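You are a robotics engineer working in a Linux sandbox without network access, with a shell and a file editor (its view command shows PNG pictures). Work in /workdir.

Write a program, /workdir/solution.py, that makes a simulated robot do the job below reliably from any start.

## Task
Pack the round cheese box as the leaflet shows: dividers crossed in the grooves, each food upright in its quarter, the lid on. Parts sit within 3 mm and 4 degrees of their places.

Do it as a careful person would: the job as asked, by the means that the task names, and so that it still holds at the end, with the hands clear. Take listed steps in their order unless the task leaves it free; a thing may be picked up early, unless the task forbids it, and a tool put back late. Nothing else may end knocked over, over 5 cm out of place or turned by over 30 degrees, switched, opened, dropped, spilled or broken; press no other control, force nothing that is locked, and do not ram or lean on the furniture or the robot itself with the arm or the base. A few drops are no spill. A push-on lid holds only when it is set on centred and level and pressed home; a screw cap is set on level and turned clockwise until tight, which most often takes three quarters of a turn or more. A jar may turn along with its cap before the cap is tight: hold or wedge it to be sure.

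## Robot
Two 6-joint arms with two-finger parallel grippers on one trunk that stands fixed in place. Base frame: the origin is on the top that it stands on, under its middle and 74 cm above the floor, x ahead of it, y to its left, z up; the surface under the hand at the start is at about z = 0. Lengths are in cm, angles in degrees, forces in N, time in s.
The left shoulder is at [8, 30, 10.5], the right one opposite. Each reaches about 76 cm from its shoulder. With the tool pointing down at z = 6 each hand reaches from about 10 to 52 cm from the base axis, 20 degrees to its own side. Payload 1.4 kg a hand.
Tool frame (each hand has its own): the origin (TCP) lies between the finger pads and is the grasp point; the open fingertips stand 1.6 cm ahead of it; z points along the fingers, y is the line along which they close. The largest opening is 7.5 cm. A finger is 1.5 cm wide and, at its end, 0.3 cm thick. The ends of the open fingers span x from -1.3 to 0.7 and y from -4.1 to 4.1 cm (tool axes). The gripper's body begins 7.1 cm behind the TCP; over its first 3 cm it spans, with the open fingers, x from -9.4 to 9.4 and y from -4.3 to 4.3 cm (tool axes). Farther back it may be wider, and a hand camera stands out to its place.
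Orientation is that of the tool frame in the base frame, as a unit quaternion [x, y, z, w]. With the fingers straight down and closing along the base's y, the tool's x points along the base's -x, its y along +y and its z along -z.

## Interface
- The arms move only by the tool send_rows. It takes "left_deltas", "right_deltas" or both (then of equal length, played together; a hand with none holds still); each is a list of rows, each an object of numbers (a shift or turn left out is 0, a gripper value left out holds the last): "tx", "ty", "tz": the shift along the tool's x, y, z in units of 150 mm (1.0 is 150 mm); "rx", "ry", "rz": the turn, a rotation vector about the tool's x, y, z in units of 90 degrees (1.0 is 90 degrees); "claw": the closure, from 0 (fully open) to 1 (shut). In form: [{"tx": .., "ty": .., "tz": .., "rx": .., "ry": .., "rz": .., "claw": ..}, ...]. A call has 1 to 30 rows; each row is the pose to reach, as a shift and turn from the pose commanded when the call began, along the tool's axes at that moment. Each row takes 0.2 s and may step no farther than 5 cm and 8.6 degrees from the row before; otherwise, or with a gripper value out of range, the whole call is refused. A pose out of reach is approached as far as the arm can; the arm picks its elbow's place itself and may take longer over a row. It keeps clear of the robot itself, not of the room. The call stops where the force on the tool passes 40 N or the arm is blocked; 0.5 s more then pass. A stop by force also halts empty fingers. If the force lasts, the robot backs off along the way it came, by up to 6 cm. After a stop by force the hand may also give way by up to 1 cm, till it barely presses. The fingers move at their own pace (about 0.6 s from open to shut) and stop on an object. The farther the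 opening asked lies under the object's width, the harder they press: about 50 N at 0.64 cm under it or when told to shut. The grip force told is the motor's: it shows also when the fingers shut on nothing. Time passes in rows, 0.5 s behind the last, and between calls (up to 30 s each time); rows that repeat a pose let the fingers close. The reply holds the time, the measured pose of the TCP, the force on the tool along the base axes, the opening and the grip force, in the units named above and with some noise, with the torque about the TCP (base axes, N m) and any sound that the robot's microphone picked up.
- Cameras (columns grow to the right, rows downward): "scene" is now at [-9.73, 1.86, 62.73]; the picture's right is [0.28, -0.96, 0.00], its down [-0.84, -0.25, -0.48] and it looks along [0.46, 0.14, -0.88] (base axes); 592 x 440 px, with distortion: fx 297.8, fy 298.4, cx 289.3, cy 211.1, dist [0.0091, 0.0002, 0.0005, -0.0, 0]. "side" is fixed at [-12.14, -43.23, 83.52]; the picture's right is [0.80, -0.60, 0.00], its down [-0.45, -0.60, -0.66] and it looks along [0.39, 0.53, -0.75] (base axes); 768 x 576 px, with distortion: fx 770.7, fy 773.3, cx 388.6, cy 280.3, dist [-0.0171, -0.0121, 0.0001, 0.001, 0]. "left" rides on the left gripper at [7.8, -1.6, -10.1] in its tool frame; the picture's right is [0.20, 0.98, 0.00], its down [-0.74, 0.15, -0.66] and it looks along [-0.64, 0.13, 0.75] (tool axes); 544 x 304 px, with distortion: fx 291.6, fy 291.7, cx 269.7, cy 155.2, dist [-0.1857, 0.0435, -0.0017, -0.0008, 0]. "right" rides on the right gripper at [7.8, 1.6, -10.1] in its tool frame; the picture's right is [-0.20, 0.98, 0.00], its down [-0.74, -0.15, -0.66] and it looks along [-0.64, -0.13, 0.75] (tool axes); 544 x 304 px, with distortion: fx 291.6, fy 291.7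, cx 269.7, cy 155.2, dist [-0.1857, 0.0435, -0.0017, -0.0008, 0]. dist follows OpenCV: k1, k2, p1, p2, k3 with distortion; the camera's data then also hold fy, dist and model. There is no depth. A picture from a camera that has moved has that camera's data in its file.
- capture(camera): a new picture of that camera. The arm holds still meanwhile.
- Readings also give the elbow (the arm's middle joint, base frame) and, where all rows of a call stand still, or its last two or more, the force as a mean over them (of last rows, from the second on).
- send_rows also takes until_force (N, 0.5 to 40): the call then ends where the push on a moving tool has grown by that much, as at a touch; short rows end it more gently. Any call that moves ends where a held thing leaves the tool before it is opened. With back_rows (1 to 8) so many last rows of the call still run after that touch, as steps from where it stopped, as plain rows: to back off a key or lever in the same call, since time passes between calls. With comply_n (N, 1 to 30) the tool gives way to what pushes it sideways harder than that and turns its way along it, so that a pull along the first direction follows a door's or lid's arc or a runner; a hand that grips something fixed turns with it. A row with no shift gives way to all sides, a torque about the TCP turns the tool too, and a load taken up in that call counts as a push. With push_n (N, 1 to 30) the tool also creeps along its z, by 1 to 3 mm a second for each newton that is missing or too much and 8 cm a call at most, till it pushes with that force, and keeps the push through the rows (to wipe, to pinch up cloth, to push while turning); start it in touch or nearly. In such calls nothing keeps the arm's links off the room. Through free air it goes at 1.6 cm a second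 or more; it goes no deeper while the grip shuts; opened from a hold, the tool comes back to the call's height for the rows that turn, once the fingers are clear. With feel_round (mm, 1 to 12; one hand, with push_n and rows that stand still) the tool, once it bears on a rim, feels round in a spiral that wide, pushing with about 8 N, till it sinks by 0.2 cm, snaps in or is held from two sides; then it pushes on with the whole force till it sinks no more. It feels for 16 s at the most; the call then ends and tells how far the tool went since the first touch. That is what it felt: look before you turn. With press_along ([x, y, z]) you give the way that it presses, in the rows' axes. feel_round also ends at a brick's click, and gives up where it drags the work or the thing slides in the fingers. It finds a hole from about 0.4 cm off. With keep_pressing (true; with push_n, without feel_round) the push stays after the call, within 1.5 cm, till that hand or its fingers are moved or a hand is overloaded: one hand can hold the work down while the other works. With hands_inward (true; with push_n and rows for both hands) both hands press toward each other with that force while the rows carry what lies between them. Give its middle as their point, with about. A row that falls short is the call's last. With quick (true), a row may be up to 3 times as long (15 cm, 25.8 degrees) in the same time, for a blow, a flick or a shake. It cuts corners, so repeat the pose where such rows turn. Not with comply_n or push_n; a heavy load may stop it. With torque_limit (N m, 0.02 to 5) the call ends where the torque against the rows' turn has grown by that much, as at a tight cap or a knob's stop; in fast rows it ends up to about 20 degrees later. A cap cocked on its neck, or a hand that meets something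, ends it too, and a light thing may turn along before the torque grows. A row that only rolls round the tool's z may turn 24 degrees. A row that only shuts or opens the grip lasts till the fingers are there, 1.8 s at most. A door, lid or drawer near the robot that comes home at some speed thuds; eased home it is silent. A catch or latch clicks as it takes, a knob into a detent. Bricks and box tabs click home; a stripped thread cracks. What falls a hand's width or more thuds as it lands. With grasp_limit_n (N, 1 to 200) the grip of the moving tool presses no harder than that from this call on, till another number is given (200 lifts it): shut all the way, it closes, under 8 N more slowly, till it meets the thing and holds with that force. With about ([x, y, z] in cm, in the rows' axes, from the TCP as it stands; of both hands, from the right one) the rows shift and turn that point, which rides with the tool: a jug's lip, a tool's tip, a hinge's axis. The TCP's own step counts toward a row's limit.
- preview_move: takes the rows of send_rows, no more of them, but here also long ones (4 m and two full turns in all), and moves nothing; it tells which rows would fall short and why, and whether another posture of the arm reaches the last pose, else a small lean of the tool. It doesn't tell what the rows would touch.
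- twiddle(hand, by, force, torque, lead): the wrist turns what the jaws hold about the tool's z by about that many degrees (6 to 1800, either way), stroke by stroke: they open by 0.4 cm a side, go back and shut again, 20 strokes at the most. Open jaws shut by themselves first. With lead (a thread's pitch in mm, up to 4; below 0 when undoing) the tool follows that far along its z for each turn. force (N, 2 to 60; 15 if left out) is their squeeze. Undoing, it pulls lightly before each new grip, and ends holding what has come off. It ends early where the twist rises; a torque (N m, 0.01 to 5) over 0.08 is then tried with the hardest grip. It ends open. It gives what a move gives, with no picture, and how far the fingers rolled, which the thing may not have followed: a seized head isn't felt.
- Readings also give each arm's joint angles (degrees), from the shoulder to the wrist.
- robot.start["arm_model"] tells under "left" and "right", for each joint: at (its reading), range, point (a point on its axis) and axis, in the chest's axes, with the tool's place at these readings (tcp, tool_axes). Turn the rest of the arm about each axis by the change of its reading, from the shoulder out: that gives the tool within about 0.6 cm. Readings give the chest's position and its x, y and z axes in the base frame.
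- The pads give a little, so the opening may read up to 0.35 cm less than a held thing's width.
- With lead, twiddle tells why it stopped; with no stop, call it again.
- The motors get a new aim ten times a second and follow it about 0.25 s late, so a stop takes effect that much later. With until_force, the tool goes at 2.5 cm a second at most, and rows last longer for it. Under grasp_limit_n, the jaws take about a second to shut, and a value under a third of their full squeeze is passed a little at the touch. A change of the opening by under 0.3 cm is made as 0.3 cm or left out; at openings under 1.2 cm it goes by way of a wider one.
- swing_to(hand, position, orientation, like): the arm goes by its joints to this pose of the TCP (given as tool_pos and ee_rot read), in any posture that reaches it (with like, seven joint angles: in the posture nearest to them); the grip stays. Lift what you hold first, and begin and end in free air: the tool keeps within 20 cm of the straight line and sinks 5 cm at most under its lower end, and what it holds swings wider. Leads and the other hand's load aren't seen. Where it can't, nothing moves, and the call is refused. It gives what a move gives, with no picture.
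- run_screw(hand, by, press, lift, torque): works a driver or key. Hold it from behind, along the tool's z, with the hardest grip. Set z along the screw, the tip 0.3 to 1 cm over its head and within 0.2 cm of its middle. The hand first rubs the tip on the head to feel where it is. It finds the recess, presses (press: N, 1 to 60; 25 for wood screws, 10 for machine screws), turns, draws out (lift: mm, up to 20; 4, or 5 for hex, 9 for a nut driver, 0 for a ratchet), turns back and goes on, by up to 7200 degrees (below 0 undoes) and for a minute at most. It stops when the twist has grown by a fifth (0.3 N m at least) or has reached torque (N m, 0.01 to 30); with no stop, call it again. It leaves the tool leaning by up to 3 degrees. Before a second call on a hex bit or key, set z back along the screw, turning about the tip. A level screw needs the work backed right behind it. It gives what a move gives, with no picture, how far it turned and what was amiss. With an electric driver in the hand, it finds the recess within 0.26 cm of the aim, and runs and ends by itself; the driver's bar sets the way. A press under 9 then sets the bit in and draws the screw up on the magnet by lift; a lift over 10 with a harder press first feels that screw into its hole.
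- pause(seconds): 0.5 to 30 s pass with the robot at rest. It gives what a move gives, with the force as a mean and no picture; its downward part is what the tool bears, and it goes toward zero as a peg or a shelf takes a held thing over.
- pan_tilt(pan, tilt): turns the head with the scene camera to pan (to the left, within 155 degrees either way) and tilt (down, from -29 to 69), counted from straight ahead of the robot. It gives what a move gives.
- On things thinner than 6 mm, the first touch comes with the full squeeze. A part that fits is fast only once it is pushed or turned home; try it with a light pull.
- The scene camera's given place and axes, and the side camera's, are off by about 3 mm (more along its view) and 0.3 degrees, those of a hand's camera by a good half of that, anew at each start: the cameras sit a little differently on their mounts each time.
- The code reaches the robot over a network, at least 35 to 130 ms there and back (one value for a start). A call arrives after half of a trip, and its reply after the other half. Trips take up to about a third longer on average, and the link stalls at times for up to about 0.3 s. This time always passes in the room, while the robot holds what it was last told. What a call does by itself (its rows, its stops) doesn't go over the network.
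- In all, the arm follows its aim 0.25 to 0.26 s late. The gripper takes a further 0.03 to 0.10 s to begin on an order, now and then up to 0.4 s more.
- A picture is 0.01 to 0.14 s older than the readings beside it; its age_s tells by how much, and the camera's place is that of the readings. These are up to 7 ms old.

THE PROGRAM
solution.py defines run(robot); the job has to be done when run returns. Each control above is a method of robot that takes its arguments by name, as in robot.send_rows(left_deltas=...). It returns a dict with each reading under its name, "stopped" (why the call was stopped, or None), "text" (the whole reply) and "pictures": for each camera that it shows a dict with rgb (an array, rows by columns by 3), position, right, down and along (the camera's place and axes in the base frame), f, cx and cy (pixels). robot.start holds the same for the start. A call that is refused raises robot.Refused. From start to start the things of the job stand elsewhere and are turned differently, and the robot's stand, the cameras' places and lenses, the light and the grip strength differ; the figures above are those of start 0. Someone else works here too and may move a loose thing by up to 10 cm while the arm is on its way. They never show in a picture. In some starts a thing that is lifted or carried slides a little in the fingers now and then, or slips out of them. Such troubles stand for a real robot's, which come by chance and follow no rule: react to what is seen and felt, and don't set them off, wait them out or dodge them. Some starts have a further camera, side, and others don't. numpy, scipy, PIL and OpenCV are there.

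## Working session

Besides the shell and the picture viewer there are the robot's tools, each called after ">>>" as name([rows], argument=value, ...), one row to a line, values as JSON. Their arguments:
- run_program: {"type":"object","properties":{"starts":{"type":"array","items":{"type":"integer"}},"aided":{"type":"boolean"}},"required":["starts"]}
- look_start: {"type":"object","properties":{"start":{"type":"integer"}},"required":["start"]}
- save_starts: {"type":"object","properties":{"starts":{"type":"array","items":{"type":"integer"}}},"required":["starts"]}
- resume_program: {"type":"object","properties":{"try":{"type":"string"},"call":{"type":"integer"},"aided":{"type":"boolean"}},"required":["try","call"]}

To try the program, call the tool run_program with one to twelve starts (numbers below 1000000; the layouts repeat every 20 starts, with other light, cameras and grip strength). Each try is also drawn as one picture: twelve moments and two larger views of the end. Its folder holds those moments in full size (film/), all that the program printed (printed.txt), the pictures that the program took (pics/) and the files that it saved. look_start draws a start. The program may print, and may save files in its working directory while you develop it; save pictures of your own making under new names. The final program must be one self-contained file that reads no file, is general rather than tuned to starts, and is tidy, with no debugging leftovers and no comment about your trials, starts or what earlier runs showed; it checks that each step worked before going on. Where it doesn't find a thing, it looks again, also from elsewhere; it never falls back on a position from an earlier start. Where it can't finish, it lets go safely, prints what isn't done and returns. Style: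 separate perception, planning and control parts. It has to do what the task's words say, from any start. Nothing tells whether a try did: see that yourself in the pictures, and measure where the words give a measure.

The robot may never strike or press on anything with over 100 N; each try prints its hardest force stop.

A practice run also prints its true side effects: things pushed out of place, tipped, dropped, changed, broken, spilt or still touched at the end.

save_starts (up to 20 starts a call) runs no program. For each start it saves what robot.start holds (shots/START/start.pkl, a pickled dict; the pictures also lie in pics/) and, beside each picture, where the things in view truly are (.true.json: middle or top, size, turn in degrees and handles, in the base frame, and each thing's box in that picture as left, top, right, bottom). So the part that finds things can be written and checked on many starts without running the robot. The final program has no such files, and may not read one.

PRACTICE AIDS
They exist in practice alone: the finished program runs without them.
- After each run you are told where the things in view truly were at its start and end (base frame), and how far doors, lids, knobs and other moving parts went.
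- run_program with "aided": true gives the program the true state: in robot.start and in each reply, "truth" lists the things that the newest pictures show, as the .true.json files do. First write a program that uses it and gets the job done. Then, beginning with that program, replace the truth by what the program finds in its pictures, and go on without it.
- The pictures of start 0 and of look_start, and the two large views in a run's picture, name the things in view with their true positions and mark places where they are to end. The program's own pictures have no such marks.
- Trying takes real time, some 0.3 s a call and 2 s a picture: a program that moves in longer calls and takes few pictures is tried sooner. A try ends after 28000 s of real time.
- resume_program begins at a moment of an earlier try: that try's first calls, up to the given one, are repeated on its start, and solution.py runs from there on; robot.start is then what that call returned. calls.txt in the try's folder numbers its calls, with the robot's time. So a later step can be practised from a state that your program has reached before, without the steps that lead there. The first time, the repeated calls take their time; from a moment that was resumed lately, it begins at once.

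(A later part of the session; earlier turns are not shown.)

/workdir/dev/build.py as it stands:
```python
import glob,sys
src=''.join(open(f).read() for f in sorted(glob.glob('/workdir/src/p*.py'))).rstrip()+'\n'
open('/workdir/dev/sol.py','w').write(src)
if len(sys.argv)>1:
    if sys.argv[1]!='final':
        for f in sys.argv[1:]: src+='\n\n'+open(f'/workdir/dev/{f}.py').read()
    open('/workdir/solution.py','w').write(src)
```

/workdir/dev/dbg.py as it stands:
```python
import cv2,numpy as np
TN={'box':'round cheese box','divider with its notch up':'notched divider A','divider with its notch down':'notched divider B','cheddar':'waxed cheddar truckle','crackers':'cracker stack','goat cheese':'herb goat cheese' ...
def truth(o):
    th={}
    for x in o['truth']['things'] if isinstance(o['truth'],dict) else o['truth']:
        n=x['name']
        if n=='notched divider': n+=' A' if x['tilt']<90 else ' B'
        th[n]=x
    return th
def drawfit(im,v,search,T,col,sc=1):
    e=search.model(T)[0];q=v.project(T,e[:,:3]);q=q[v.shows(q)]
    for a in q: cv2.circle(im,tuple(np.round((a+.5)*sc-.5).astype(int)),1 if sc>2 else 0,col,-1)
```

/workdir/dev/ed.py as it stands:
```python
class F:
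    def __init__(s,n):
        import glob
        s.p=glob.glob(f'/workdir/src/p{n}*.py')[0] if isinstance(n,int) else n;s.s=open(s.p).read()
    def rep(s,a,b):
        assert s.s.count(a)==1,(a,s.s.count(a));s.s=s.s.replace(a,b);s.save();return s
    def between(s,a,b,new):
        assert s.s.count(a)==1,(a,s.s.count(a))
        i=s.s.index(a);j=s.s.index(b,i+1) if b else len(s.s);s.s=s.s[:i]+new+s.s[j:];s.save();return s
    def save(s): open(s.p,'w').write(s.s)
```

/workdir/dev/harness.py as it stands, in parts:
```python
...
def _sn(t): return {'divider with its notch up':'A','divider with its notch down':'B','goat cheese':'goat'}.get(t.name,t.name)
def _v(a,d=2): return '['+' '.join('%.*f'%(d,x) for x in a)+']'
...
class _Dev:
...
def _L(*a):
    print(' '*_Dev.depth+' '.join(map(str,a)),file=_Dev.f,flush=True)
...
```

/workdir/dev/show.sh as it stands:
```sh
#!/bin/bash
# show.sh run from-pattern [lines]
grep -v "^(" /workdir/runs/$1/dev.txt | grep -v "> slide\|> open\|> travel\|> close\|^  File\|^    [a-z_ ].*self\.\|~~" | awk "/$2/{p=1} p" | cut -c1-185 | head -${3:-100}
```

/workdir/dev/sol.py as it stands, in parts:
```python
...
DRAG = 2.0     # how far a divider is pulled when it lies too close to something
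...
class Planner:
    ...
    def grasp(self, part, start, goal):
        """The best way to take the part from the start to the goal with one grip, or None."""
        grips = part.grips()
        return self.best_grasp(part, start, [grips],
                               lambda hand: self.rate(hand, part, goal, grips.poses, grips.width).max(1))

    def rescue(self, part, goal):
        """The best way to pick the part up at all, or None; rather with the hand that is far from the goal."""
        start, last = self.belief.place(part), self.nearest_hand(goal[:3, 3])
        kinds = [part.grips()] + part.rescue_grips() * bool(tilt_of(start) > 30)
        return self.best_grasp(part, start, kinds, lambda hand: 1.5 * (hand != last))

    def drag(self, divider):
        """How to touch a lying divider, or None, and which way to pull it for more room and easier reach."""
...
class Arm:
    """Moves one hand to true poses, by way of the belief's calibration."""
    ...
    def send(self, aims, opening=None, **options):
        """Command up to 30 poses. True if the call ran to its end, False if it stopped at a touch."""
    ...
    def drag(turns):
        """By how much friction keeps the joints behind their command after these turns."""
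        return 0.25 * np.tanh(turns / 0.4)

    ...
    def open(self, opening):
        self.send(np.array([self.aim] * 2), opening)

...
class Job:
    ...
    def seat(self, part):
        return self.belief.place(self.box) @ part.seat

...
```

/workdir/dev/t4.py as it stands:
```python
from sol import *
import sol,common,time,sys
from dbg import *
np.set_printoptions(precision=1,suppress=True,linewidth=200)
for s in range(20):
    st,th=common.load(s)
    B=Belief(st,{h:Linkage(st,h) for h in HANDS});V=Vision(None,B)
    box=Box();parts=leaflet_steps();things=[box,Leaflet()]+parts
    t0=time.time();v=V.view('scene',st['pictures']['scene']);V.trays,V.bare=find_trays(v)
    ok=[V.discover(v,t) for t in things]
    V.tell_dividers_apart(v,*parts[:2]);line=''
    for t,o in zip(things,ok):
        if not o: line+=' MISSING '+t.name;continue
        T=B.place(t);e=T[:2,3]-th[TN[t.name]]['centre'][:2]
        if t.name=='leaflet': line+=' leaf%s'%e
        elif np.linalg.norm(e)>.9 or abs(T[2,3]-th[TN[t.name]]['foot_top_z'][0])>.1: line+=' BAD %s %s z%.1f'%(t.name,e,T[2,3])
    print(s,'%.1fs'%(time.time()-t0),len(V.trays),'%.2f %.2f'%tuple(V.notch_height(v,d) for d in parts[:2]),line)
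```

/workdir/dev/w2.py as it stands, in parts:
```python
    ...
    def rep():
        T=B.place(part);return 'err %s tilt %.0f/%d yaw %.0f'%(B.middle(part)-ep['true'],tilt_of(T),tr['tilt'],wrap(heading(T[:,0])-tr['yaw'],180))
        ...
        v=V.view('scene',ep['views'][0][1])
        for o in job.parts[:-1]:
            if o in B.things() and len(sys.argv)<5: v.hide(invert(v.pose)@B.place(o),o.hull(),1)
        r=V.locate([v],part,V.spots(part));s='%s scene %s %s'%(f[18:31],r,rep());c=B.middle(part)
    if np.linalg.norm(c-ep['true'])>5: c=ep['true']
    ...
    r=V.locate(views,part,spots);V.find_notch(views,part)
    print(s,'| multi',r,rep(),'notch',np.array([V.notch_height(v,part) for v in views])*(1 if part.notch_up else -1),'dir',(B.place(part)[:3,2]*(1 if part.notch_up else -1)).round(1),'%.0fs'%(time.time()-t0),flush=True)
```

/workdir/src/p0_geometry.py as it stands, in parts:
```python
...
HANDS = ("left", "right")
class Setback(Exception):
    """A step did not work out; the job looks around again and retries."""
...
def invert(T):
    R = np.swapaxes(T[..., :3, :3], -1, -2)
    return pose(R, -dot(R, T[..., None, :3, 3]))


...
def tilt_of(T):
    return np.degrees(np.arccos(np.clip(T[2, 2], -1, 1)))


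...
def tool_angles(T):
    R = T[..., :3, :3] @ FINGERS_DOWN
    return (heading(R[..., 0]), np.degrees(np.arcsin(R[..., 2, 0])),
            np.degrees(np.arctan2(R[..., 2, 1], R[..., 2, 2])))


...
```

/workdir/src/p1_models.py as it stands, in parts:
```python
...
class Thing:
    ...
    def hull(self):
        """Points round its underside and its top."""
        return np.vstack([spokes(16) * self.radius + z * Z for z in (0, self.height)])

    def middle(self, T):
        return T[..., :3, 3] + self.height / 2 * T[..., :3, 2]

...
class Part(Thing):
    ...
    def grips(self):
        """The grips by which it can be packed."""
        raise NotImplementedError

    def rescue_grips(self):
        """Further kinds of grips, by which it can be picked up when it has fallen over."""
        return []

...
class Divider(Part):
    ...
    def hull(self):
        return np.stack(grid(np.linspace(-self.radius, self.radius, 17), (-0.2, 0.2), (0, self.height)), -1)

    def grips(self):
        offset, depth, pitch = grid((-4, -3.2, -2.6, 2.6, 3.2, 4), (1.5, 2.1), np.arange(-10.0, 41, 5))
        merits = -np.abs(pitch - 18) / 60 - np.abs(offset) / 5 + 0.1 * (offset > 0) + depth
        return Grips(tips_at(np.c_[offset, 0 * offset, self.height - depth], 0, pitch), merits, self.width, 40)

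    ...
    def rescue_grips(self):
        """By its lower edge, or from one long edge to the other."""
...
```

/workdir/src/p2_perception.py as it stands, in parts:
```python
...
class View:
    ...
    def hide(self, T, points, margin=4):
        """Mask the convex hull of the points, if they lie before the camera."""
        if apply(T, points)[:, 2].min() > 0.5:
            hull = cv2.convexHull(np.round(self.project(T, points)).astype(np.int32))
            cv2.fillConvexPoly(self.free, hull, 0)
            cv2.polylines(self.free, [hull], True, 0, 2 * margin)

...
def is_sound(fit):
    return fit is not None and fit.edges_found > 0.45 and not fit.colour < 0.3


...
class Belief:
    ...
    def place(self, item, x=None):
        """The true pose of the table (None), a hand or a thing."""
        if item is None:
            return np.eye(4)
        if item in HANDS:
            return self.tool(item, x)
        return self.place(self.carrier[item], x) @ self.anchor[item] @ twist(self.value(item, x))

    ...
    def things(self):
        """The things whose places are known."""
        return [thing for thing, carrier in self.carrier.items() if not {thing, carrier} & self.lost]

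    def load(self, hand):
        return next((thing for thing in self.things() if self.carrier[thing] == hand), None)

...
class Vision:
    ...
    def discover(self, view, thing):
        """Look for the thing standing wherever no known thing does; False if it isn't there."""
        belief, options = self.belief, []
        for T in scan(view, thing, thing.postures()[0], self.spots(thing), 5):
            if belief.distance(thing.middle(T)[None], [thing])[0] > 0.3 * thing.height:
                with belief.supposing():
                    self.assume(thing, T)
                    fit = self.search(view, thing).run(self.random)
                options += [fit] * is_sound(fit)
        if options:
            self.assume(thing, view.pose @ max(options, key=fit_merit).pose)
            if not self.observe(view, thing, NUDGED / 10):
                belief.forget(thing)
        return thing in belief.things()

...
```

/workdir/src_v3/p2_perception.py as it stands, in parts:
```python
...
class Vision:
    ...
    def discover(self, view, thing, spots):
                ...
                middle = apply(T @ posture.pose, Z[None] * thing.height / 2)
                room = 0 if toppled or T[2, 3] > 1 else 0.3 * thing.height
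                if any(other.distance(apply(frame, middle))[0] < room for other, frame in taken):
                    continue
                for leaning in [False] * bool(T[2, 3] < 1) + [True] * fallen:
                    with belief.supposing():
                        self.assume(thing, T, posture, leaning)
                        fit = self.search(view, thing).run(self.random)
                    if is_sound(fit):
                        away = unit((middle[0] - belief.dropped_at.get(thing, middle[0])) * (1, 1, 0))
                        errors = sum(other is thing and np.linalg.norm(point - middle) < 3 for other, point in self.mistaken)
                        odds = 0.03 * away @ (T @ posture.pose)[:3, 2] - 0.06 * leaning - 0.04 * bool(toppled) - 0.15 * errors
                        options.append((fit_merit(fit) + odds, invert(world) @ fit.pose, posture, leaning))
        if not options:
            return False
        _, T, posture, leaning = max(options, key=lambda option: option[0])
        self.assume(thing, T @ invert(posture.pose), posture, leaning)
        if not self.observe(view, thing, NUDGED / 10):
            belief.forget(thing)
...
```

```bash
cd /workdir/dev; python - <<'EOF'
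from ed import F
F(2).rep('''                options += [fit] * is_sound(fit)
''','''                if is_sound(fit):
                    options.append(fit)
''')
F(3).rep("kinds = [part.grips()] + part.rescue_grips() * bool(tilt_of(start) > 30)","kinds = [part.grips(), *(part.rescue_grips() if tilt_of(start) > 30 else ())]")
F('/workdir/dev/w2.py').rep('''        for o in job.parts[:-1]:
            if o in B.things() and len(sys.argv)<5: v.hide(invert(v.pose)@B.place(o),o.hull(),1)
''','').rep("""'%.0fs'%(time.time()-t0),flush=True)""","""'%.0fs'%(time.time()-t0),flush=True)
    B.opening={h:7.5 for h in HANDS};P=job.planner;t0=time.time()
    g=P.grasp(part,B.place(part),job.seat(part)) or P.rescue(part,job.seat(part))
    if g is None:
        g,way=P.drag(part);s='   DRAG %s'%way
    else: s='   GRASP'
    if g: T=B.place(part)@g.turn@g.grip;print(s,g.hand,g.kind.width,T[:3,3],np.round(tool_angles(T)),'%.1f'%g.score,'%.0fs'%(time.time()-t0),flush=True)
    else: print(s,'none',B.middle(part))""")
EOF
python build.py harness; (timeout 550 python t4.py > t4.txt & timeout 550 python w2.py 0 1; wait; cat t4.txt)
```

```text
start102/ep1. scene True err [ 0.22 -0.12  0.59] tilt 65/90 yaw 3 | multi True err [ 0.18 -0.34  0.47] tilt 94/90 yaw -1 notch [0.19 0.58 0.54 0.88 0.89 1.09] dir [ 1.   0.  -0.1] 7s
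   GRASP right 4.4 [ 37.87 -14.21   4.05] [90. -1.  4.] 3.4 0s
start102/ep2. scene True err [-0.04 -0.12  0.26] tilt 82/90 yaw -1 | multi True err [ 0.15 -0.11 -0.29] tilt 92/90 yaw -0 notch [0.22 0.55 0.88 0.69 1.06 1.06] dir [ 1. -0. -0.] 7s
   GRASP right 4.4 [ 36.7  -14.44   3.22] [90.  1.  2.] 2.1 0s
start104/ep1. scene True err [-1.58  0.62  0.1 ] tilt 32/90 yaw -2 | multi True err [ 0.29  0.14 -0.32] tilt 91/90 yaw 0 notch [0.33 0.64 0.77 0.84 1.01 0.88] dir [ 1. -0. -0.] 7s
   GRASP right 4.4 [ 36.53 -13.87   3.21] [87.  1.  1.] 2.7 0s
start105/ep1. scene True err [0.58 0.75 0.67] tilt 68/90 yaw 5 | multi True err [ 0.6   0.78 -0.37] tilt 95/90 yaw -0 notch [0.27 0.54 0.78 0.53 0.97 0.98] dir [ 1.   0.1 -0.1] 7s
   GRASP right 4.4 [ 43.17 -15.36   3.11] [94. 11.  5.] 3.1 0s
start108/ep1. scene True err [ 1.27 -0.27 -1.24] tilt 108/114 yaw -1 | multi True err [ 0.23  0.03 -0.1 ] tilt 112/114 yaw -1 notch [0.26 0.51 0.64 0.82 1.03 0.9 ] dir [-0.9  0.  -0.4] 7s
   GRASP right 4.4 [ 36.44 -19.38   2.62] [ 91.   9. -23.] 1.9 0s
start108/ep2. scene True err [-1.31  0.31  0.85] tilt 43/68 yaw 0 | multi True err [ 0.14  0.01 -0.09] tilt 111/68 yaw -1 notch [0.09 0.41 0.45 0.36 0.62 0.73] dir [-0.9  0.   0.4] 7s
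   GRASP right 0.4 [ 45.94 -14.29   1.74] [-93.  -0.  69.] 3.5 0s
start109/ep1. scene True err [-0.81  0.03  1.43] tilt 98/90 yaw -1 | multi True err [ 0.59  0.06 -0.4 ] tilt 89/90 yaw 0 notch [ 0.07 -0.01 -0.1  -0.07  0.3   0.43] dir [-0.7  0.7  0. ] 7s
   DRAG [-0.77 -1.85  0.  ] left 4 [37.12  0.94  1.78] [-48.   9.   0.] 2.5 0s
start110/ep1. scene True err [ 0.36  0.37 -0.25] tilt 90/90 yaw 1 | multi True err [ 0.22  0.37 -0.13] tilt 89/90 yaw 0 notch [0.22 0.34 0.34 0.33 0.57 0.6 ] dir [-1.   0.1  0. ] 7s
   GRASP right 4.4 [ 36.85 -16.12   1.65] [83. 30.  1.] 2.3 0s
start110/ep2. scene True err [-1.77 -1.35  1.2 ] tilt 41/68 yaw -0 | multi True err [ 0.15  0.31 -0.17] tilt 113/68 yaw 0 notch [0.06 0.4  0.47 0.44 0.53 0.72] dir [-0.9  0.1  0.4] 7s
   GRASP right 0.4 [ 46.01 -20.63   1.45] [ 88.   3. -67.] 3.6 0s
start110/ep3. scene True err [-0.98  0.77  1.56] tilt 20/68 yaw 1 | multi True err [-0.02  0.44 -0.02] tilt 113/68 yaw -1 notch [0.07 0.36 0.48 0.35 0.55 0.64] dir [-0.9  0.1  0.4] 7s
   GRASP right 0.4 [ 45.69 -21.24   1.71] [ 87.   1. -67.] 4.5 0s
start113/ep1. scene True err [-2.15  0.14  0.04] tilt 21/90 yaw -0 | multi True err [0.2  0.05 0.12] tilt 92/90 yaw 1 notch [0.4  0.46 0.93 0.94 1.04 0.9 ] dir [ 1.  -0.2 -0. ] 7s
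   GRASP right 4.4 [31.08 -9.43  3.66] [75. 10.  2.] 3.2 0s
start113/ep2. scene True err [-6.51  1.66  2.02] tilt 82/70 yaw -6 | multi True err [0.29 0.04 0.13] tilt 70/70 yaw 1 notch [0.29 0.07 0.56 0.6  0.72 0.78] dir [-0.9  0.2  0.3] 7s
   GRASP right 4.4 [ 37.4 -11.    2. ] [71. 19. 13.] 1.0 0s
start115/ep1. scene True err [-0.03 -0.03 -1.18] tilt 74/25 yaw -2 | multi True err [ 0.2  -0.09 -0.21] tilt 25/25 yaw -0 notch [0.21 0.39 0.35 0.46 0.42 0.27] dir [ 0.4 -0.1  0.9] 7s
   GRASP right 0.4 [ 40.67 -17.78   3.51] [50. 35. 31.] 7.5 0s
start115/ep2. scene True err [-4.31 30.26  4.89] tilt 79/41 yaw 73 | multi True err [ 0.29  0.24 -0.24] tilt 41/41 yaw 0 notch [-0.    0.02  0.01  0.04  0.18  0.3 ] dir [-0.6  0.3  0.8] 7s
   GRASP left 0.4 [ 40.59 -10.24   3.13] [-127.   16.   43.] 8.1 0s
start115/ep3. scene True err [ 1.3  -0.28 -1.04] tilt 4/172 yaw 2 | multi True err [ 0.25  0.07 -0.13] tilt 8/172 yaw 0 notch [0.18 0.26 0.34 0.32 0.22 0.04] dir [ 0.  -0.1 -1. ] 6s
   GRASP left 0.4 [ 45.24 -10.36   4.3 ] [-86.  48.  -1.] 7.5 0s
start115/ep4. scene True err [ 0.79 -0.14 -1.25] tilt 122/90 yaw -2 | multi True err [ 0.32  0.35 -0.26] tilt 87/90 yaw -0 notch [0.14 0.42 0.49 0.38 0.51 0.6 ] dir [ 1.   0.1 -0. ] 6s
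   GRASP right 4.4 [ 46.34 -15.74   2.98] [98. -0. -5.] 4.3 0s
0 5.5s 2 0.23 -0.27  leaf[-9.1  0.5] MISSING lid
1 4.8s 3 0.06 -0.14  leaf[-9.3  0.2] BAD divider with its notch down [ 0.5 -0.3] z0.2 BAD lid [ 0.5 -0.1] z0.3
2 4.5s 2 0.18 -0.28  leaf[-9.2  0.1] MISSING lid
3 5.4s 2 0.20 -0.28  leaf[-9.1  0.1] BAD divider with its notch down [ 0.6 -0. ] z0.2
4 4.6s 2 0.23 -0.30  leaf[-9.6  0.2] MISSING lid
5 5.2s 3 0.14 -0.22  leaf[-9.5  0.4] BAD divider with its notch down [0.1 0.3] z0.2
6 4.9s 2 0.16 -0.20  leaf[-9.2  0.2]
7 4.7s 2 0.15 -0.32  leaf[-9.4  1. ] BAD lid [0.2 1.2] z0.3
8 5.0s 3 0.12 -0.24  leaf[-9.2 -1. ]
9 5.0s 3 0.17 -0.24  leaf[-9.1  0.3]
10 5.3s 2 0.21 -0.26  leaf[-9.1 -0.2] BAD lid [0.6 0.2] z0.3
11 5.3s 2 0.19 -0.23  leaf[-9.1 -0.4] MISSING lid
12 4.7s 2 0.17 -0.20  leaf[-9.  -0.2] BAD lid [ 0.6 -0.2] z0.2
13 5.7s 3 0.19 -0.19  leaf[-9.6  0.4] MISSING lid
14 4.9s 2 0.23 -0.29  leaf[-9.5 -0.5] MISSING lid
15 5.2s 3 0.20 -0.27  leaf[-9.9 -0.6]
16 4.7s 2 0.16 -0.26  leaf[-9.1  0.3] BAD divider with its notch down [0.9 0.4] z0.2 BAD lid [0.3 0.5] z0.3
17 5.2s 2 0.18 -0.21  leaf[-9.3  0.3]
18 4.8s 2 0.11 -0.19  leaf[-8.9 -0. ] MISSING lid
19 4.7s 2 0.15 -0.22  leaf[-9.6 -0.3] BAD lid [-0.1  0.5] z0.3
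```

```bash
cd /workdir/dev; cat > x9.py <<'EOF'
# sabotage: drop parts at random moments of lifting or carrying
WHO='dividers'
_fo=Arm.follow
def _fo2(self,aims,**o):
    J=_Dev.job;B=self.belief;part=B.load(self.hand)
    if not hasattr(J,'_todo'):
        J._rnd=r=np.random.default_rng(int(abs(B.reading['left'][0,3])*1000))
        L={'dividers':J.dividers,'foods':J.foods+[J.lid],'all':J.parts}[WHO]
        J._todo={p:(r.choice([0,0,1,1,1,2]),r.uniform(.25,1)) for p in L};J._cnt={}
    if part in J._todo and len(aims)>2:
        k=J._cnt[part]=J._cnt.get(part,-1)+1
        if k>=J._todo[part][0]:
            n=max(1,int(len(aims)*J._todo.pop(part)[1]))
            _fo(self,aims[:n]);_L('SABOTAGE',_sn(part),k,n,len(aims),_v(B.middle(part)))
            self.open(self.span+.7);self.send(self.aim[None]);self.send(np.array([self.aim]*4),0)
            raise Setback('the held thing left the tool (sabotage)')
    return _fo(self,aims,**o)
Arm.follow=_fo2
_pk=Job.pack
class _End(Exception): pass
def _pk2(self,part):
    if WHO=='dividers' and part in self.foods: raise _End
    return _pk(self,part)
Job.pack=_pk2
EOF
python build.py harness x9
```

```text
(no output)
```

>>> run_program(starts=[102,104,108,109,110,113], aided=true)

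```text
start 102: the program ran to its end; ended at 301 s after 133 calls; force stops 0; side effects: none; picture: runs/017_start102/film.png
truly, at the start (base frame, cm): round cheese box middle [27.7, 15.6, 2.8], turned -87.0 degrees; notched divider middle [35.5, -12.6, 2.6], turned -89.0 degrees; notched divider middle [40.0, -12.5, 2.6], turned -89.0 degrees; waxed cheddar truckle middle [19.4, -17.8, 2.3], turned -89.0 degrees; cracker stack middle [19.3, -7.8, 2.5], turned -89.0 degrees; herb goat cheese middle [28.1, -17.7, 2.2], turned -89.0 degrees; fig chutney jar middle [28.0, -7.7, 2.6], turned -89.0 degrees; round box lid middle [28.6, 40.5, 2.4], turned -93.0 degrees; lid tray middle [28.6, 40.5, 0.6], turned -93.0 degrees; picnic cheese box leaflet middle [54.8, 13.1, 13.3], turned -91.0 degrees; picnic tray middle [28.8, -12.6, 1.0], turned -89.0 degrees
truly, at the end (base frame, cm): round cheese box middle [27.8, 15.6, 2.8], turned -87.0 degrees; notched divider middle [27.8, 15.6, 2.7], turned -87.0 degrees; notched divider middle [27.9, 15.6, 2.7], turned -177.0 degrees; waxed cheddar truckle middle [19.4, -17.8, 2.3], turned -89.0 degrees; cracker stack middle [19.3, -7.8, 2.5], turned -89.0 degrees; herb goat cheese middle [28.1, -17.7, 2.2], turned -89.0 degrees; fig chutney jar middle [28.0, -7.7, 2.6], turned -89.0 degrees; round box lid middle [28.6, 40.5, 2.4], turned -93.0 degrees; lid tray middle [28.6, 40.5, 0.6], turned -93.0 degrees; picnic tray middle [28.8, -12.6, 1.0], turned -89.0 degrees; picnic cheese box leaflet middle [54.8, 13.1, 13.3], turned -91.0 degrees
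Setback: the held thing left the tool (sabotage)
Setback: the held thing left the tool (sabotage)
'dividers' and part in self.foods: raise _End
                                               ^^^^^^^^^^
<run_path>._End

A 0.01/0.00/0.6 B 0.01/0.02/0.1 t301 cpu29 pics42 calls133

start 104: the program ran to its end; ended at 620 s after 435 calls; force stops 0; side effects: none; picture: runs/017_start104/film.png
truly, at the start (base frame, cm): round cheese box middle [27.4, 16.6, 2.8], turned -97.0 degrees; notched divider middle [34.2, -12.2, 2.6], turned -93.0 degrees; notched divider middle [38.7, -12.4, 2.6], turned -93.0 degrees; waxed cheddar truckle middle [17.7, -16.4, 2.3], turned -93.0 degrees; cracker stack middle [18.2, -6.5, 2.5], turned -93.0 degrees; herb goat cheese middle [26.4, -16.9, 2.2], turned -93.0 degrees; fig chutney jar middle [26.9, -6.9, 2.6], turned -93.0 degrees; round box lid middle [28.0, 41.8, 2.4], turned -89.0 degrees; lid tray middle [28.0, 41.8, 0.6], turned -89.0 degrees; picnic cheese box leaflet middle [55.9, 14.3, 13.3], turned -92.0 degrees; picnic tray middle [27.5, -11.9, 1.0], turned -93.0 degrees
truly, at the end (base frame, cm): round cheese box middle [24.2, 22.6, 2.8], turned -91.0 degrees; notched divider middle [24.3, 22.6, 2.7], turned 89.0 degrees; notched divider middle [36.5, -5.8, 3.1], turned -74.0 degrees; waxed cheddar truckle middle [17.7, -16.4, 2.3], turned -93.0 degrees; cracker stack middle [18.2, -6.5, 2.5], turned -93.0 degrees; herb goat cheese middle [26.4, -16.9, 2.2], turned -93.0 degrees; fig chutney jar middle [26.9, -6.9, 2.6], turned -93.0 degrees; round box lid middle [28.0, 42.3, 2.4], turned -90.0 degrees; green napkin middle [17.9, 84.6, 2.0], its own corners [[8.5, 80.9, 0.1], [13.8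, 91.7, 0.1], [15.7, 88.2, 2.9], [27.3, 74.1, 0.1]], 25% lying open; picnic tray middle [27.5, -11.9, 1.0], turned -93.0 degrees
Setback: the held thing left the tool (sabotage)
Setback: the held thing left the tool (sabotage)
Setback: the divider with its notch down did not go into its grooves
Setback: the divider with its notch down did not go into its grooves
Setback: the divider with its notch down did not go into its grooves
Setback: the divider with its notch down did not go into its grooves
Setback: the divider with its notch down did not go into its grooves
Setback: the divider with its notch down did not go into its grooves
Setback: the divider with its notch down did not go into its grooves
Setback: the divider with its notch down did not go into its grooves
Setback: the divider with its notch down did not go into its grooves
Setback: the divider with its notch down can't be brought to its place
Setback: the divider with its notch down can't be brought to its place
Setback: the divider with its notch down can't be brought to its place
Not done: divider with its notch down, cheddar, crackers, goat cheese, jar, lid
A 0.02/-0.18/0.4 t620 cpu88 pics181 calls435

start 108: the program ran to its end; ended at 176 s after 71 calls; force stops 0; side effects: none; picture: runs/017_start108/film.png
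truly, at the start (base frame, cm): round cheese box middle [30.8, 10.0, 2.8], turned -81.0 degrees; notched divider middle [39.5, -17.8, 2.6], turned -92.0 degrees; notched divider middle [44.0, -18.0, 2.6], turned -92.0 degrees; waxed cheddar truckle middle [23.1, -22.1, 2.3], turned -92.0 degrees; cracker stack middle [23.5, -12.1, 2.5], turned -92.0 degrees; herb goat cheese middle [31.8, -22.5, 2.2], turned -92.0 degrees; fig chutney jar middle [32.2, -12.5, 2.6], turned -92.0 degrees; round box lid middle [33.3, 36.3, 2.4], turned -100.0 degrees; lid tray middle [33.3, 36.3, 0.6], turned -100.0 degrees; picnic tray middle [32.8, -17.5, 1.0], turned -92.0 degrees; picnic cheese box leaflet middle [60.4, 10.6, 13.3], turned -87.0 degrees
truly, at the end (base frame, cm): round cheese box middle [12.5, -6.2, 3.3], turned -78.0 degrees; notched divider middle [11.5, -6.7, 3.9], turned -82.0 degrees; notched divider middle [42.6, -20.7, 2.6], turned -80.0 degrees; waxed cheddar truckle middle [23.0, -29.1, 2.3], turned -80.0 degrees; cracker stack middle [21.4, -19.3, 2.5], turned -80.0 degrees; herb goat cheese middle [31.6, -27.7, 2.2], turned -80.0 degrees; fig chutney jar middle [30.0, -17.8, 2.6], turned -80.0 degrees; round box lid middle [32.5, 31.9, 2.4], turned -105.0 degrees; lid tray middle [32.7, 33.4, 0.6], turned -101.0 degrees; picnic tray middle [31.6, -22.7, 1.0], turned -80.0 degrees; picnic cheese box leaflet middle [60.4, 10.6, 13.3], turned -87.0 degrees
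Setback: the held thing left the tool (sabotage)
Setback: the left hand was stopped: out of reach
Setback: the left hand was stopped: out of reach
Setback: the left hand was stopped: out of reach
Setback: the left hand was stopped: out of reach
Setback: the left hand was stopped: out of reach
Setback: the left hand was stopped: out of reach
Setback: the left hand was stopped: out of reach
Setback: the left hand was stopped: out of reach
Setback: the left hand was stopped: out of reach
Setback: the left hand was stopped: out of reach
Setback: the left hand was stopped: out of reach
Setback: the left hand was stopped: out of reach
Setback: the left hand was stopped: out of reach
Not done: divider with its notch up, divider with its notch down, cheddar, crackers, goat cheese, jar, lid
 t176 cpu20 pics19 calls71

start 109: the program ran to its end; ended at 691 s after 586 calls; force stops 0; side effects: none; picture: runs/017_start109/film.png
truly, at the start (base frame, cm): round cheese box middle [31.6, 11.7, 2.8], turned -99.0 degrees; notched divider middle [40.0, -18.6, 2.6], turned -99.0 degrees; notched divider middle [44.5, -19.2, 2.6], turned -99.0 degrees; waxed cheddar truckle middle [23.3, -21.1, 2.3], turned -99.0 degrees; cracker stack middle [24.7, -11.2, 2.5], turned -99.0 degrees; herb goat cheese middle [31.9, -22.4, 2.2], turned -99.0 degrees; fig chutney jar middle [33.3, -12.5, 2.6], turned -99.0 degrees; round box lid middle [33.9, 35.0, 2.4], turned -89.0 degrees; lid tray middle [33.9, 35.0, 0.6], turned -89.0 degrees; picnic tray middle [33.4, -17.6, 1.0], turned -99.0 degrees; picnic cheese box leaflet middle [59.1, 10.0, 13.3], turned -90.0 degrees
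truly, at the end (base frame, cm): round cheese box middle [33.9, 9.4, 2.8], turned -82.0 degrees; notched divider middle [33.9, 9.5, 2.7], turned -82.0 degrees; notched divider middle [40.6, -4.6, 3.4], turned 137.0 degrees; waxed cheddar truckle middle [23.3, -21.1, 2.3], turned -99.0 degrees; cracker stack middle [24.8, -11.2, 2.5], turned -99.0 degrees; herb goat cheese middle [31.9, -22.4, 2.2], turned -99.0 degrees; fig chutney jar middle [33.4, -12.5, 2.6], turned -98.0 degrees; round box lid middle [33.9, 35.0, 2.4], turned -89.0 degrees; picnic tray middle [33.4, -17.6, 1.0], turned -98.0 degrees; green napkin middle [22.9, 79.6, 2.0], its own corners [[13.5, 75.9, 0.1], [18.8, 86.7, 0.1], [20.7, 83.2, 2.9], [32.3, 69.1, 0.1]], 25% lying open
Setback: the held thing left the tool (sabotage)
Setback: the held thing left the tool (sabotage)
Setback: the divider with its notch down did not go into its grooves
Setback: the divider with its notch down did not go into its grooves
Setback: the divider with its notch down did not go into its grooves
Setback: the divider with its notch down did not go into its grooves
Setback: the divider with its notch down did not go into its grooves
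Setback: the divider with its notch down did not go into its grooves
Setback: the divider with its notch down did not go into its grooves
Setback: the divider with its notch down did not go into its grooves
Setback: the divider with its notch down did not go into its grooves
Setback: the divider with its notch down did not go into its grooves
Setback: the divider with its notch down did not go into its grooves
Setback: the divider with its notch down did not go into its grooves
Not done: divider with its notch down, cheddar, crackers, goat cheese, jar, lid
A 0.01/-0.14/0.4 t691 cpu78 pics200 calls586

start 110: the program ran to its end; ended at 722 s after 500 calls; force stops 0; side effects: none; picture: runs/017_start110/film.png
truly, at the start (base frame, cm): round cheese box middle [30.4, 10.7, 2.8], turned -68.0 degrees; notched divider middle [39.8, -17.1, 2.6], turned -97.0 degrees; notched divider middle [44.2, -17.7, 2.6], turned -97.0 degrees; waxed cheddar truckle middle [23.1, -20.1, 2.3], turned -97.0 degrees; cracker stack middle [24.3, -10.2, 2.5], turned -97.0 degrees; herb goat cheese middle [31.7, -21.2, 2.2], turned -97.0 degrees; fig chutney jar middle [32.9, -11.3, 2.6], turned -97.0 degrees; round box lid middle [34.3, 36.8, 2.4], turned -93.0 degrees; lid tray middle [34.3, 36.8, 0.6], turned -93.0 degrees; picnic tray middle [33.1, -16.3, 1.0], turned -97.0 degrees; picnic cheese box leaflet middle [60.9, 9.7, 13.3], turned -88.0 degrees
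truly, at the end (base frame, cm): round cheese box middle [33.3, 10.7, 2.8], turned -139.0 degrees; notched divider middle [33.2, 10.7, 2.7], turned -139.0 degrees; notched divider middle [29.2, 10.9, 5.9], turned 26.0 degrees; waxed cheddar truckle middle [23.1, -20.1, 2.3], turned -97.0 degrees; cracker stack middle [24.3, -10.2, 2.5], turned -97.0 degrees; herb goat cheese middle [31.7, -21.2, 2.2], turned -97.0 degrees; fig chutney jar middle [32.9, -11.3, 2.6], turned -97.0 degrees; round box lid middle [34.3, 36.8, 2.4], turned -93.0 degrees; picnic tray middle [33.1, -16.3, 1.0], turned -97.0 degrees; green napkin middle [22.9, 79.6, 2.0], its own corners [[13.5, 75.9, 0.1], [18.8, 86.7, 0.1], [20.7, 83.2, 2.9], [32.3, 69.1, 0.1]], 25% lying open
Setback: the held thing left the tool (sabotage)
Setback: the held thing left the tool (sabotage)
Setback: the divider with its notch down is not where it seemed to be
Setback: the divider with its notch down did not go into its grooves
Setback: the divider with its notch down did not go into its grooves
Setback: the divider with its notch down did not go into its grooves
Setback: the divider with its notch down did not go into its grooves
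Setback: the divider with its notch down did not go into its grooves
Setback: the divider with its notch down did not go into its grooves
Setback: the divider with its notch down did not go into its grooves
Setback: the divider with its notch down did not go into its grooves
Setback: the divider with its notch down did not go into its grooves
Setback: the divider with its notch down did not go into its grooves
Setback: the divider with its notch down did not go into its grooves
Not done: divider with its notch down, cheddar, crackers, goat cheese, jar, lid
A 0.01/-0.16/0.3 t722 cpu121 pics218 calls500

start 113: the program ran to its end; ended at 484 s after 240 calls; force stops 1, the hardest at 41 N; side effects: none; picture: runs/017_start113/film.png
truly, at the start (base frame, cm): round cheese box middle [22.2, 20.4, 2.8], turned -84.0 degrees; notched divider middle [29.2, -7.4, 2.6], turned -105.0 degrees; notched divider middle [33.6, -8.5, 2.6], turned -105.0 degrees; waxed cheddar truckle middle [12.3, -8.1, 2.3], turned -105.0 degrees; cracker stack middle [14.8, 1.6, 2.5], turned -105.0 degrees; herb goat cheese middle [20.7, -10.3, 2.2], turned -105.0 degrees; fig chutney jar middle [23.2, -0.6, 2.6], turned -105.0 degrees; round box lid middle [24.1, 46.4, 2.4], turned -87.0 degrees; picnic cheese box leaflet middle [50.5, 20.1, 13.3], turned -92.0 degrees; lid tray middle [24.1, 46.4, 0.6], turned -87.0 degrees; picnic tray middle [22.7, -5.7, 1.0], turned -105.0 degrees
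truly, at the end (base frame, cm): round cheese box middle [22.2, 20.4, 2.8], turned -84.0 degrees; notched divider middle [22.3, 20.3, 2.7], turned -84.0 degrees; notched divider middle [42.0, -9.1, 0.9], turned -101.0 degrees; waxed cheddar truckle middle [16.6, -8.1, 2.3], turned -103.0 degrees; cracker stack middle [19.0, 1.9, 2.5], turned -101.0 degrees; herb goat cheese middle [35.5, -7.4, 2.2], turned -92.0 degrees; fig chutney jar middle [24.2, 3.3, 2.6], turned -86.0 degrees; round box lid middle [24.1, 46.4, 2.4], turned -87.0 degrees; green napkin middle [12.9, 89.6, 2.0], its own corners [[3.5, 85.9, 0.1], [8.8, 96.7, 0.1], [10.7, 93.2, 2.9], [22.3, 79.1, 0.1]], 25% lying open; picnic tray middle [27.5, -4.8, 1.0], turned -101.0 degrees; lid tray middle [24.1, 46.4, 0.6], turned -87.0 degrees
Setback: the held thing left the tool (sabotage)
Setback: the held thing left the tool (sabotage)
Setback: the right hand was stopped: stopped in row 8 (right hand): the force on the tool passed its limit at 41 N (the readings are from after the stop); the commanded pose is now the measured one
Setback: the fingers did not get hold of the divider with its notch down
Setback: the right hand was stopped: stopped in row 5 (right hand): the held thing left the tool; the commanded pose is now the measured one
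Setback: the fingers did not get hold of the divider with its notch down
Setback: the divider with its notch down can't be brought to its place
Setback: the divider with its notch down can't be brought to its place
Setback: the divider with its notch down can't be brought to its place
Setback: the divider with its notch down can't be brought to its place
Setback: the divider with its notch down can't be brought to its place
Setback: the divider with its notch down can't be brought to its place
Setback: the divider with its notch down can't be brought to its place
Setback: the divider with its notch down can't be brought to its place
Not done: divider with its notch down, cheddar, crackers, goat cheese, jar, lid
A 0.01/0.04/0.0 t484 cpu77 pics77 calls240
```

```bash
cd /workdir/dev; ./show.sh 017_start108 SABOTAGE 90
```

```text
     SABOTAGE A 1 18 21 [32.25 8.47 9.44]
      #34 t91 r 2 rows  0.8533333333333333 rd [31.84 6.66 11.27]y97.9 p19.5 r-0.1 F [0 -1 -0] w 1.13 0.0  
     #35 t91 r 1 rows   rd [31.84 6.66 11.27]y97.9 p19.5 r-0.1 F [-1 -1 -0] w 1.13 0.1  
     #36 t93 r 4 rows  1.0 rd [31.85 6.66 11.29]y97.8 p19.5 r-0.1 F [-1 -2 -1] w 0.0 17.9  
     SETBACK the held thing left the tool (sabotage)
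> work
 > withdraw
 > survey
   #37 t98 r 25 rows   rd [29.79 -29.51 30.87]y-2.3 p54.1 r4.3 F [1 -0 1] w 0.0 18.7  
  PIC 12 scene #38
    obs A ok n87 q0.93 c0.83 off [-0.41 -0.08 0.10] [-3.5 -0.2 0.6] est [0.21 -0.11 1.96] tilt83.0 yaw1.8 err [-0.11 1.05 -1.35] tilt88
    obs A ok n87 q0.93 c0.83 off [-0.41 -0.08 0.10] [-3.5 -0.2 0.6] est [0.21 -0.11 1.96] tilt83.0 yaw1.8 err [-0.11 1.05 -1.35] tilt88
    LOCATE A [31.05 9.78 1.95][-0.98 -0.17 0.12] est [0.21 -0.11 1.96] tilt83.0 yaw1.8 err [-0.11 1.05 -1.35] tilt88
 > pack A
  > pick A
   > examine A
    PIC 13 scene #39
     #40 t107 l 25 rows  0.0 rd [32.86 50.07 14.15]y-8.5 p9.3 r2.8 F [0 1 -1] w 7.51 0.0  
     #41 t113 l 24 rows  0.0 rd [32.05 16.00 13.66]y-109.8 p9.1 r-1.5 F [-2 2 -2] w 7.51 0.2  
    PIC 14 left #42
     #43 t117 l 16 rows  0.0 rd [26.54 12.91 14.13]y-38.9 p1.5 r1.3 F [4 -2 1] w 7.51 0.0  
     #44 t120 l 15 rows  0.0 rd [25.56 6.95 13.74]y19.5 p10.2 r1.7 F [-0 1 -0] w 7.51 0.0  
    PIC 15 left #45
     #46 t123 l 8 rows  0.0 rd [24.82 9.64 13.78]y-4.7 p9.6 r1.3 F [1 -1 1] w 7.51 0.0  
    PIC 16 left #47
     #48 t127 l 15 rows  0.0 rd [27.54 15.55 13.62]y-64.4 p9.8 r0.2 F [1 -2 -0] w 7.51 0.1  
    PIC 17 left #49
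      obs A ok n88 q1.00 c0.87 off [-0.04 -0.34 -0.14] [-2.3 -0.3 0.2] est [0.39 -1.13 3.27] tilt85.0 yaw-5.4 err [0.07 0.03 -0.03] tilt88
      obs A ok n88 q1.00 c0.87 off [-0.04 -0.34 -0.14] [-2.3 -0.3 0.2] est [0.39 -1.13 3.27] tilt85.0 yaw-5.4 err [0.07 0.03 -0.03] tilt88
      LOCATE A [30.02 9.44 3.26][-1.00 -0.04 0.09] est [0.39 -1.13 3.27] tilt85.0 yaw-5.4 err [0.07 0.03 -0.03] tilt88
     #50 t134 l 15 rows  0.0 rd [22.47 10.47 11.96]y-11.9 p24.7 r1.9 F [2 -1 2] w 7.51 0.0  
    PIC 18 left #51
      obs A ok n96 q0.73 c0.79 off [-0.04 0.10 -0.04] [-2.4 0.4 -0.5] est [0.26 -1.15 3.46] tilt82.6 yaw-5.2 err [-0.06 0.01 0.16] tilt88
   > take A left [3.86 0.00 4.49]y0.0 p5.0 r0.0  12
     #52 t139 l 27 rows  0.0 rd [18.75 10.45 6.68]y-63.0 p23.2 r68.1 F [0 1 1] w 7.51 0.0  ["left hand out of reach, approached as far as the arm can: row 18 (row 18: the arm would meet
     SETBACK the left hand was stopped: out of reach
> work
 > withdraw
   #53 t140 l 7 rows   rd [18.83 10.33 10.08]y-63.5 p23.0 r68.0 F [-1 -0 -2] w 7.51 0.1  ['left hand out of reach, approached as far as the arm can: row 4 (row 4: joint 4 at its end (1 
   SETBACK the left hand was stopped: out of reach
> work
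 > withdraw
   #54 t141 l 4 rows   rd [18.91 10.33 10.60]y-63.5 p23.2 r67.8 F [-2 -1 -1] w 7.51 0.0  ['left hand out of reach, approached as far as the arm can: row 2 (row 2: joint 4 at its end (1 
   SETBACK the left hand was stopped: out of reach
> work
 > withdraw
   #55 t142 l 3 rows   rd [18.97 10.35 10.91]y-63.6 p23.4 r67.5 F [-0 1 -2] w 7.51 0.0  ['left hand out of reach, approached as far as the arm can: row 1 (row 1: joint 4 at its end (1 i
   SETBACK the left hand was stopped: out of reach
> work
 > withdraw
   #56 t143 l 3 rows   rd [19.21 10.47 11.53]y-63.7 p23.5 r67.2 F [-3 -1 -2] w 7.51 0.0  ['left hand out of reach, approached as far as the arm can: row 2 (row 2: joint 4 at its end (1 
   SETBACK the left hand was stopped: out of reach
> work
 > withdraw
   #57 t144 l 3 rows   rd [19.29 10.47 11.93]y-63.7 p23.6 r67.0 F [-2 -2 -2] w 7.51 0.0  ['left hand out of reach, approached as far as the arm can: row 2 (row 2: joint 4 at its end (1 
   SETBACK the left hand was stopped: out of reach
> work
 > withdraw
   #58 t145 l 2 rows   rd [19.41 10.46 12.35]y-64.1 p23.9 r66.8 F [-1 -0 -1] w 7.51 0.1  
 > survey
   #59 t151 l 26 rows   rd [32.02 42.27 10.61]y38.2 p9.0 r31.1 F [-3 -0 -0] w 7.51 0.2  
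   #60 t156 l 26 rows   rd [-6.21 67.73 15.01]y106.9 p19.2 r0.9 F [1 0 -1] w 7.51 0.1  
  PIC 19 scene #61
 > pack A
  > pick A
   > take A left [3.20 0.00 3.90]y0.0 p0.0 r0.0  12
     #62 t162 l 21 rows  0.0 rd [23.90 57.82 8.35]y68.9 p4.9 r21.2 F [-2 -1 0] w 7.51 0.0  
     #63 t166 l 20 rows  0.0 rd [30.23 19.97 6.39]y-24.5 p10.8 r67.3 F [2 3 0] w 7.48 0.1  
     #64 t169 l 20 rows  0.0 rd [23.08 9.52 7.12]y-64.3 p17.0 r77.5 F [10 0 5] w 7.51 0.0  ["left hand out of reach, approached as far as the arm can: row 10 (row 10: the arm would meet
     SETBACK the left hand was stopped: out of reach
> work
 > withdraw
   #65 t170 l 7 rows   rd [23.16 9.59 7.22]y-64.8 p17.2 r77.8 F [9 -4 0] w 7.51 0.1  ['left hand out of reach, approached as far as the arm can: row 2 (row 2: joint 4 at its end (1 is a
   SETBACK the left hand was stopped: out of reach
> work
 > withdraw
   #66 t171 l 7 rows   rd [23.37 9.53 7.38]y-66.1 p17.2 r78.5 F [9 -3 -1] w 7.51 0.0  ['left hand out of reach, approached as far as the arm can: row 2 (row 2: joint 4 at its end (1 is 
   SETBACK the left hand was stopped: out of reach
> work
 > withdraw
   #67 t172 l 7 rows   rd [23.40 9.53 7.89]y-66.4 p17.1 r78.6 F [9 -1 -2] w 7.51 0.0  ['left hand out of reach, approached as far as the arm can: row 2 (row 2: joint 4 at its end (1 is 
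   SETBACK the left hand was stopped: out of reach
> work
 > withdraw
   #68 t173 l 7 rows   rd [23.43 9.52 9.23]y-67.3 p16.6 r77.9 F [6 -2 -1] w 7.51 0.2  ['left hand out of reach, approached as far as the arm can: row 3 (row 3: joint 4 at its end (1 is 
   SETBACK the left hand was stopped: out of reach
> work
 > withdraw
   #69 t174 l 5 rows   rd [22.91 9.23 10.02]y-68.9 p15.3 r78.0 F [0 -1 -1] w 7.51 0.1  ['left hand out of reach, approached as far as the arm can: row 2 (row 2: joint 4 at its end (1 is
   SETBACK the left hand was stopped: out of reach
```

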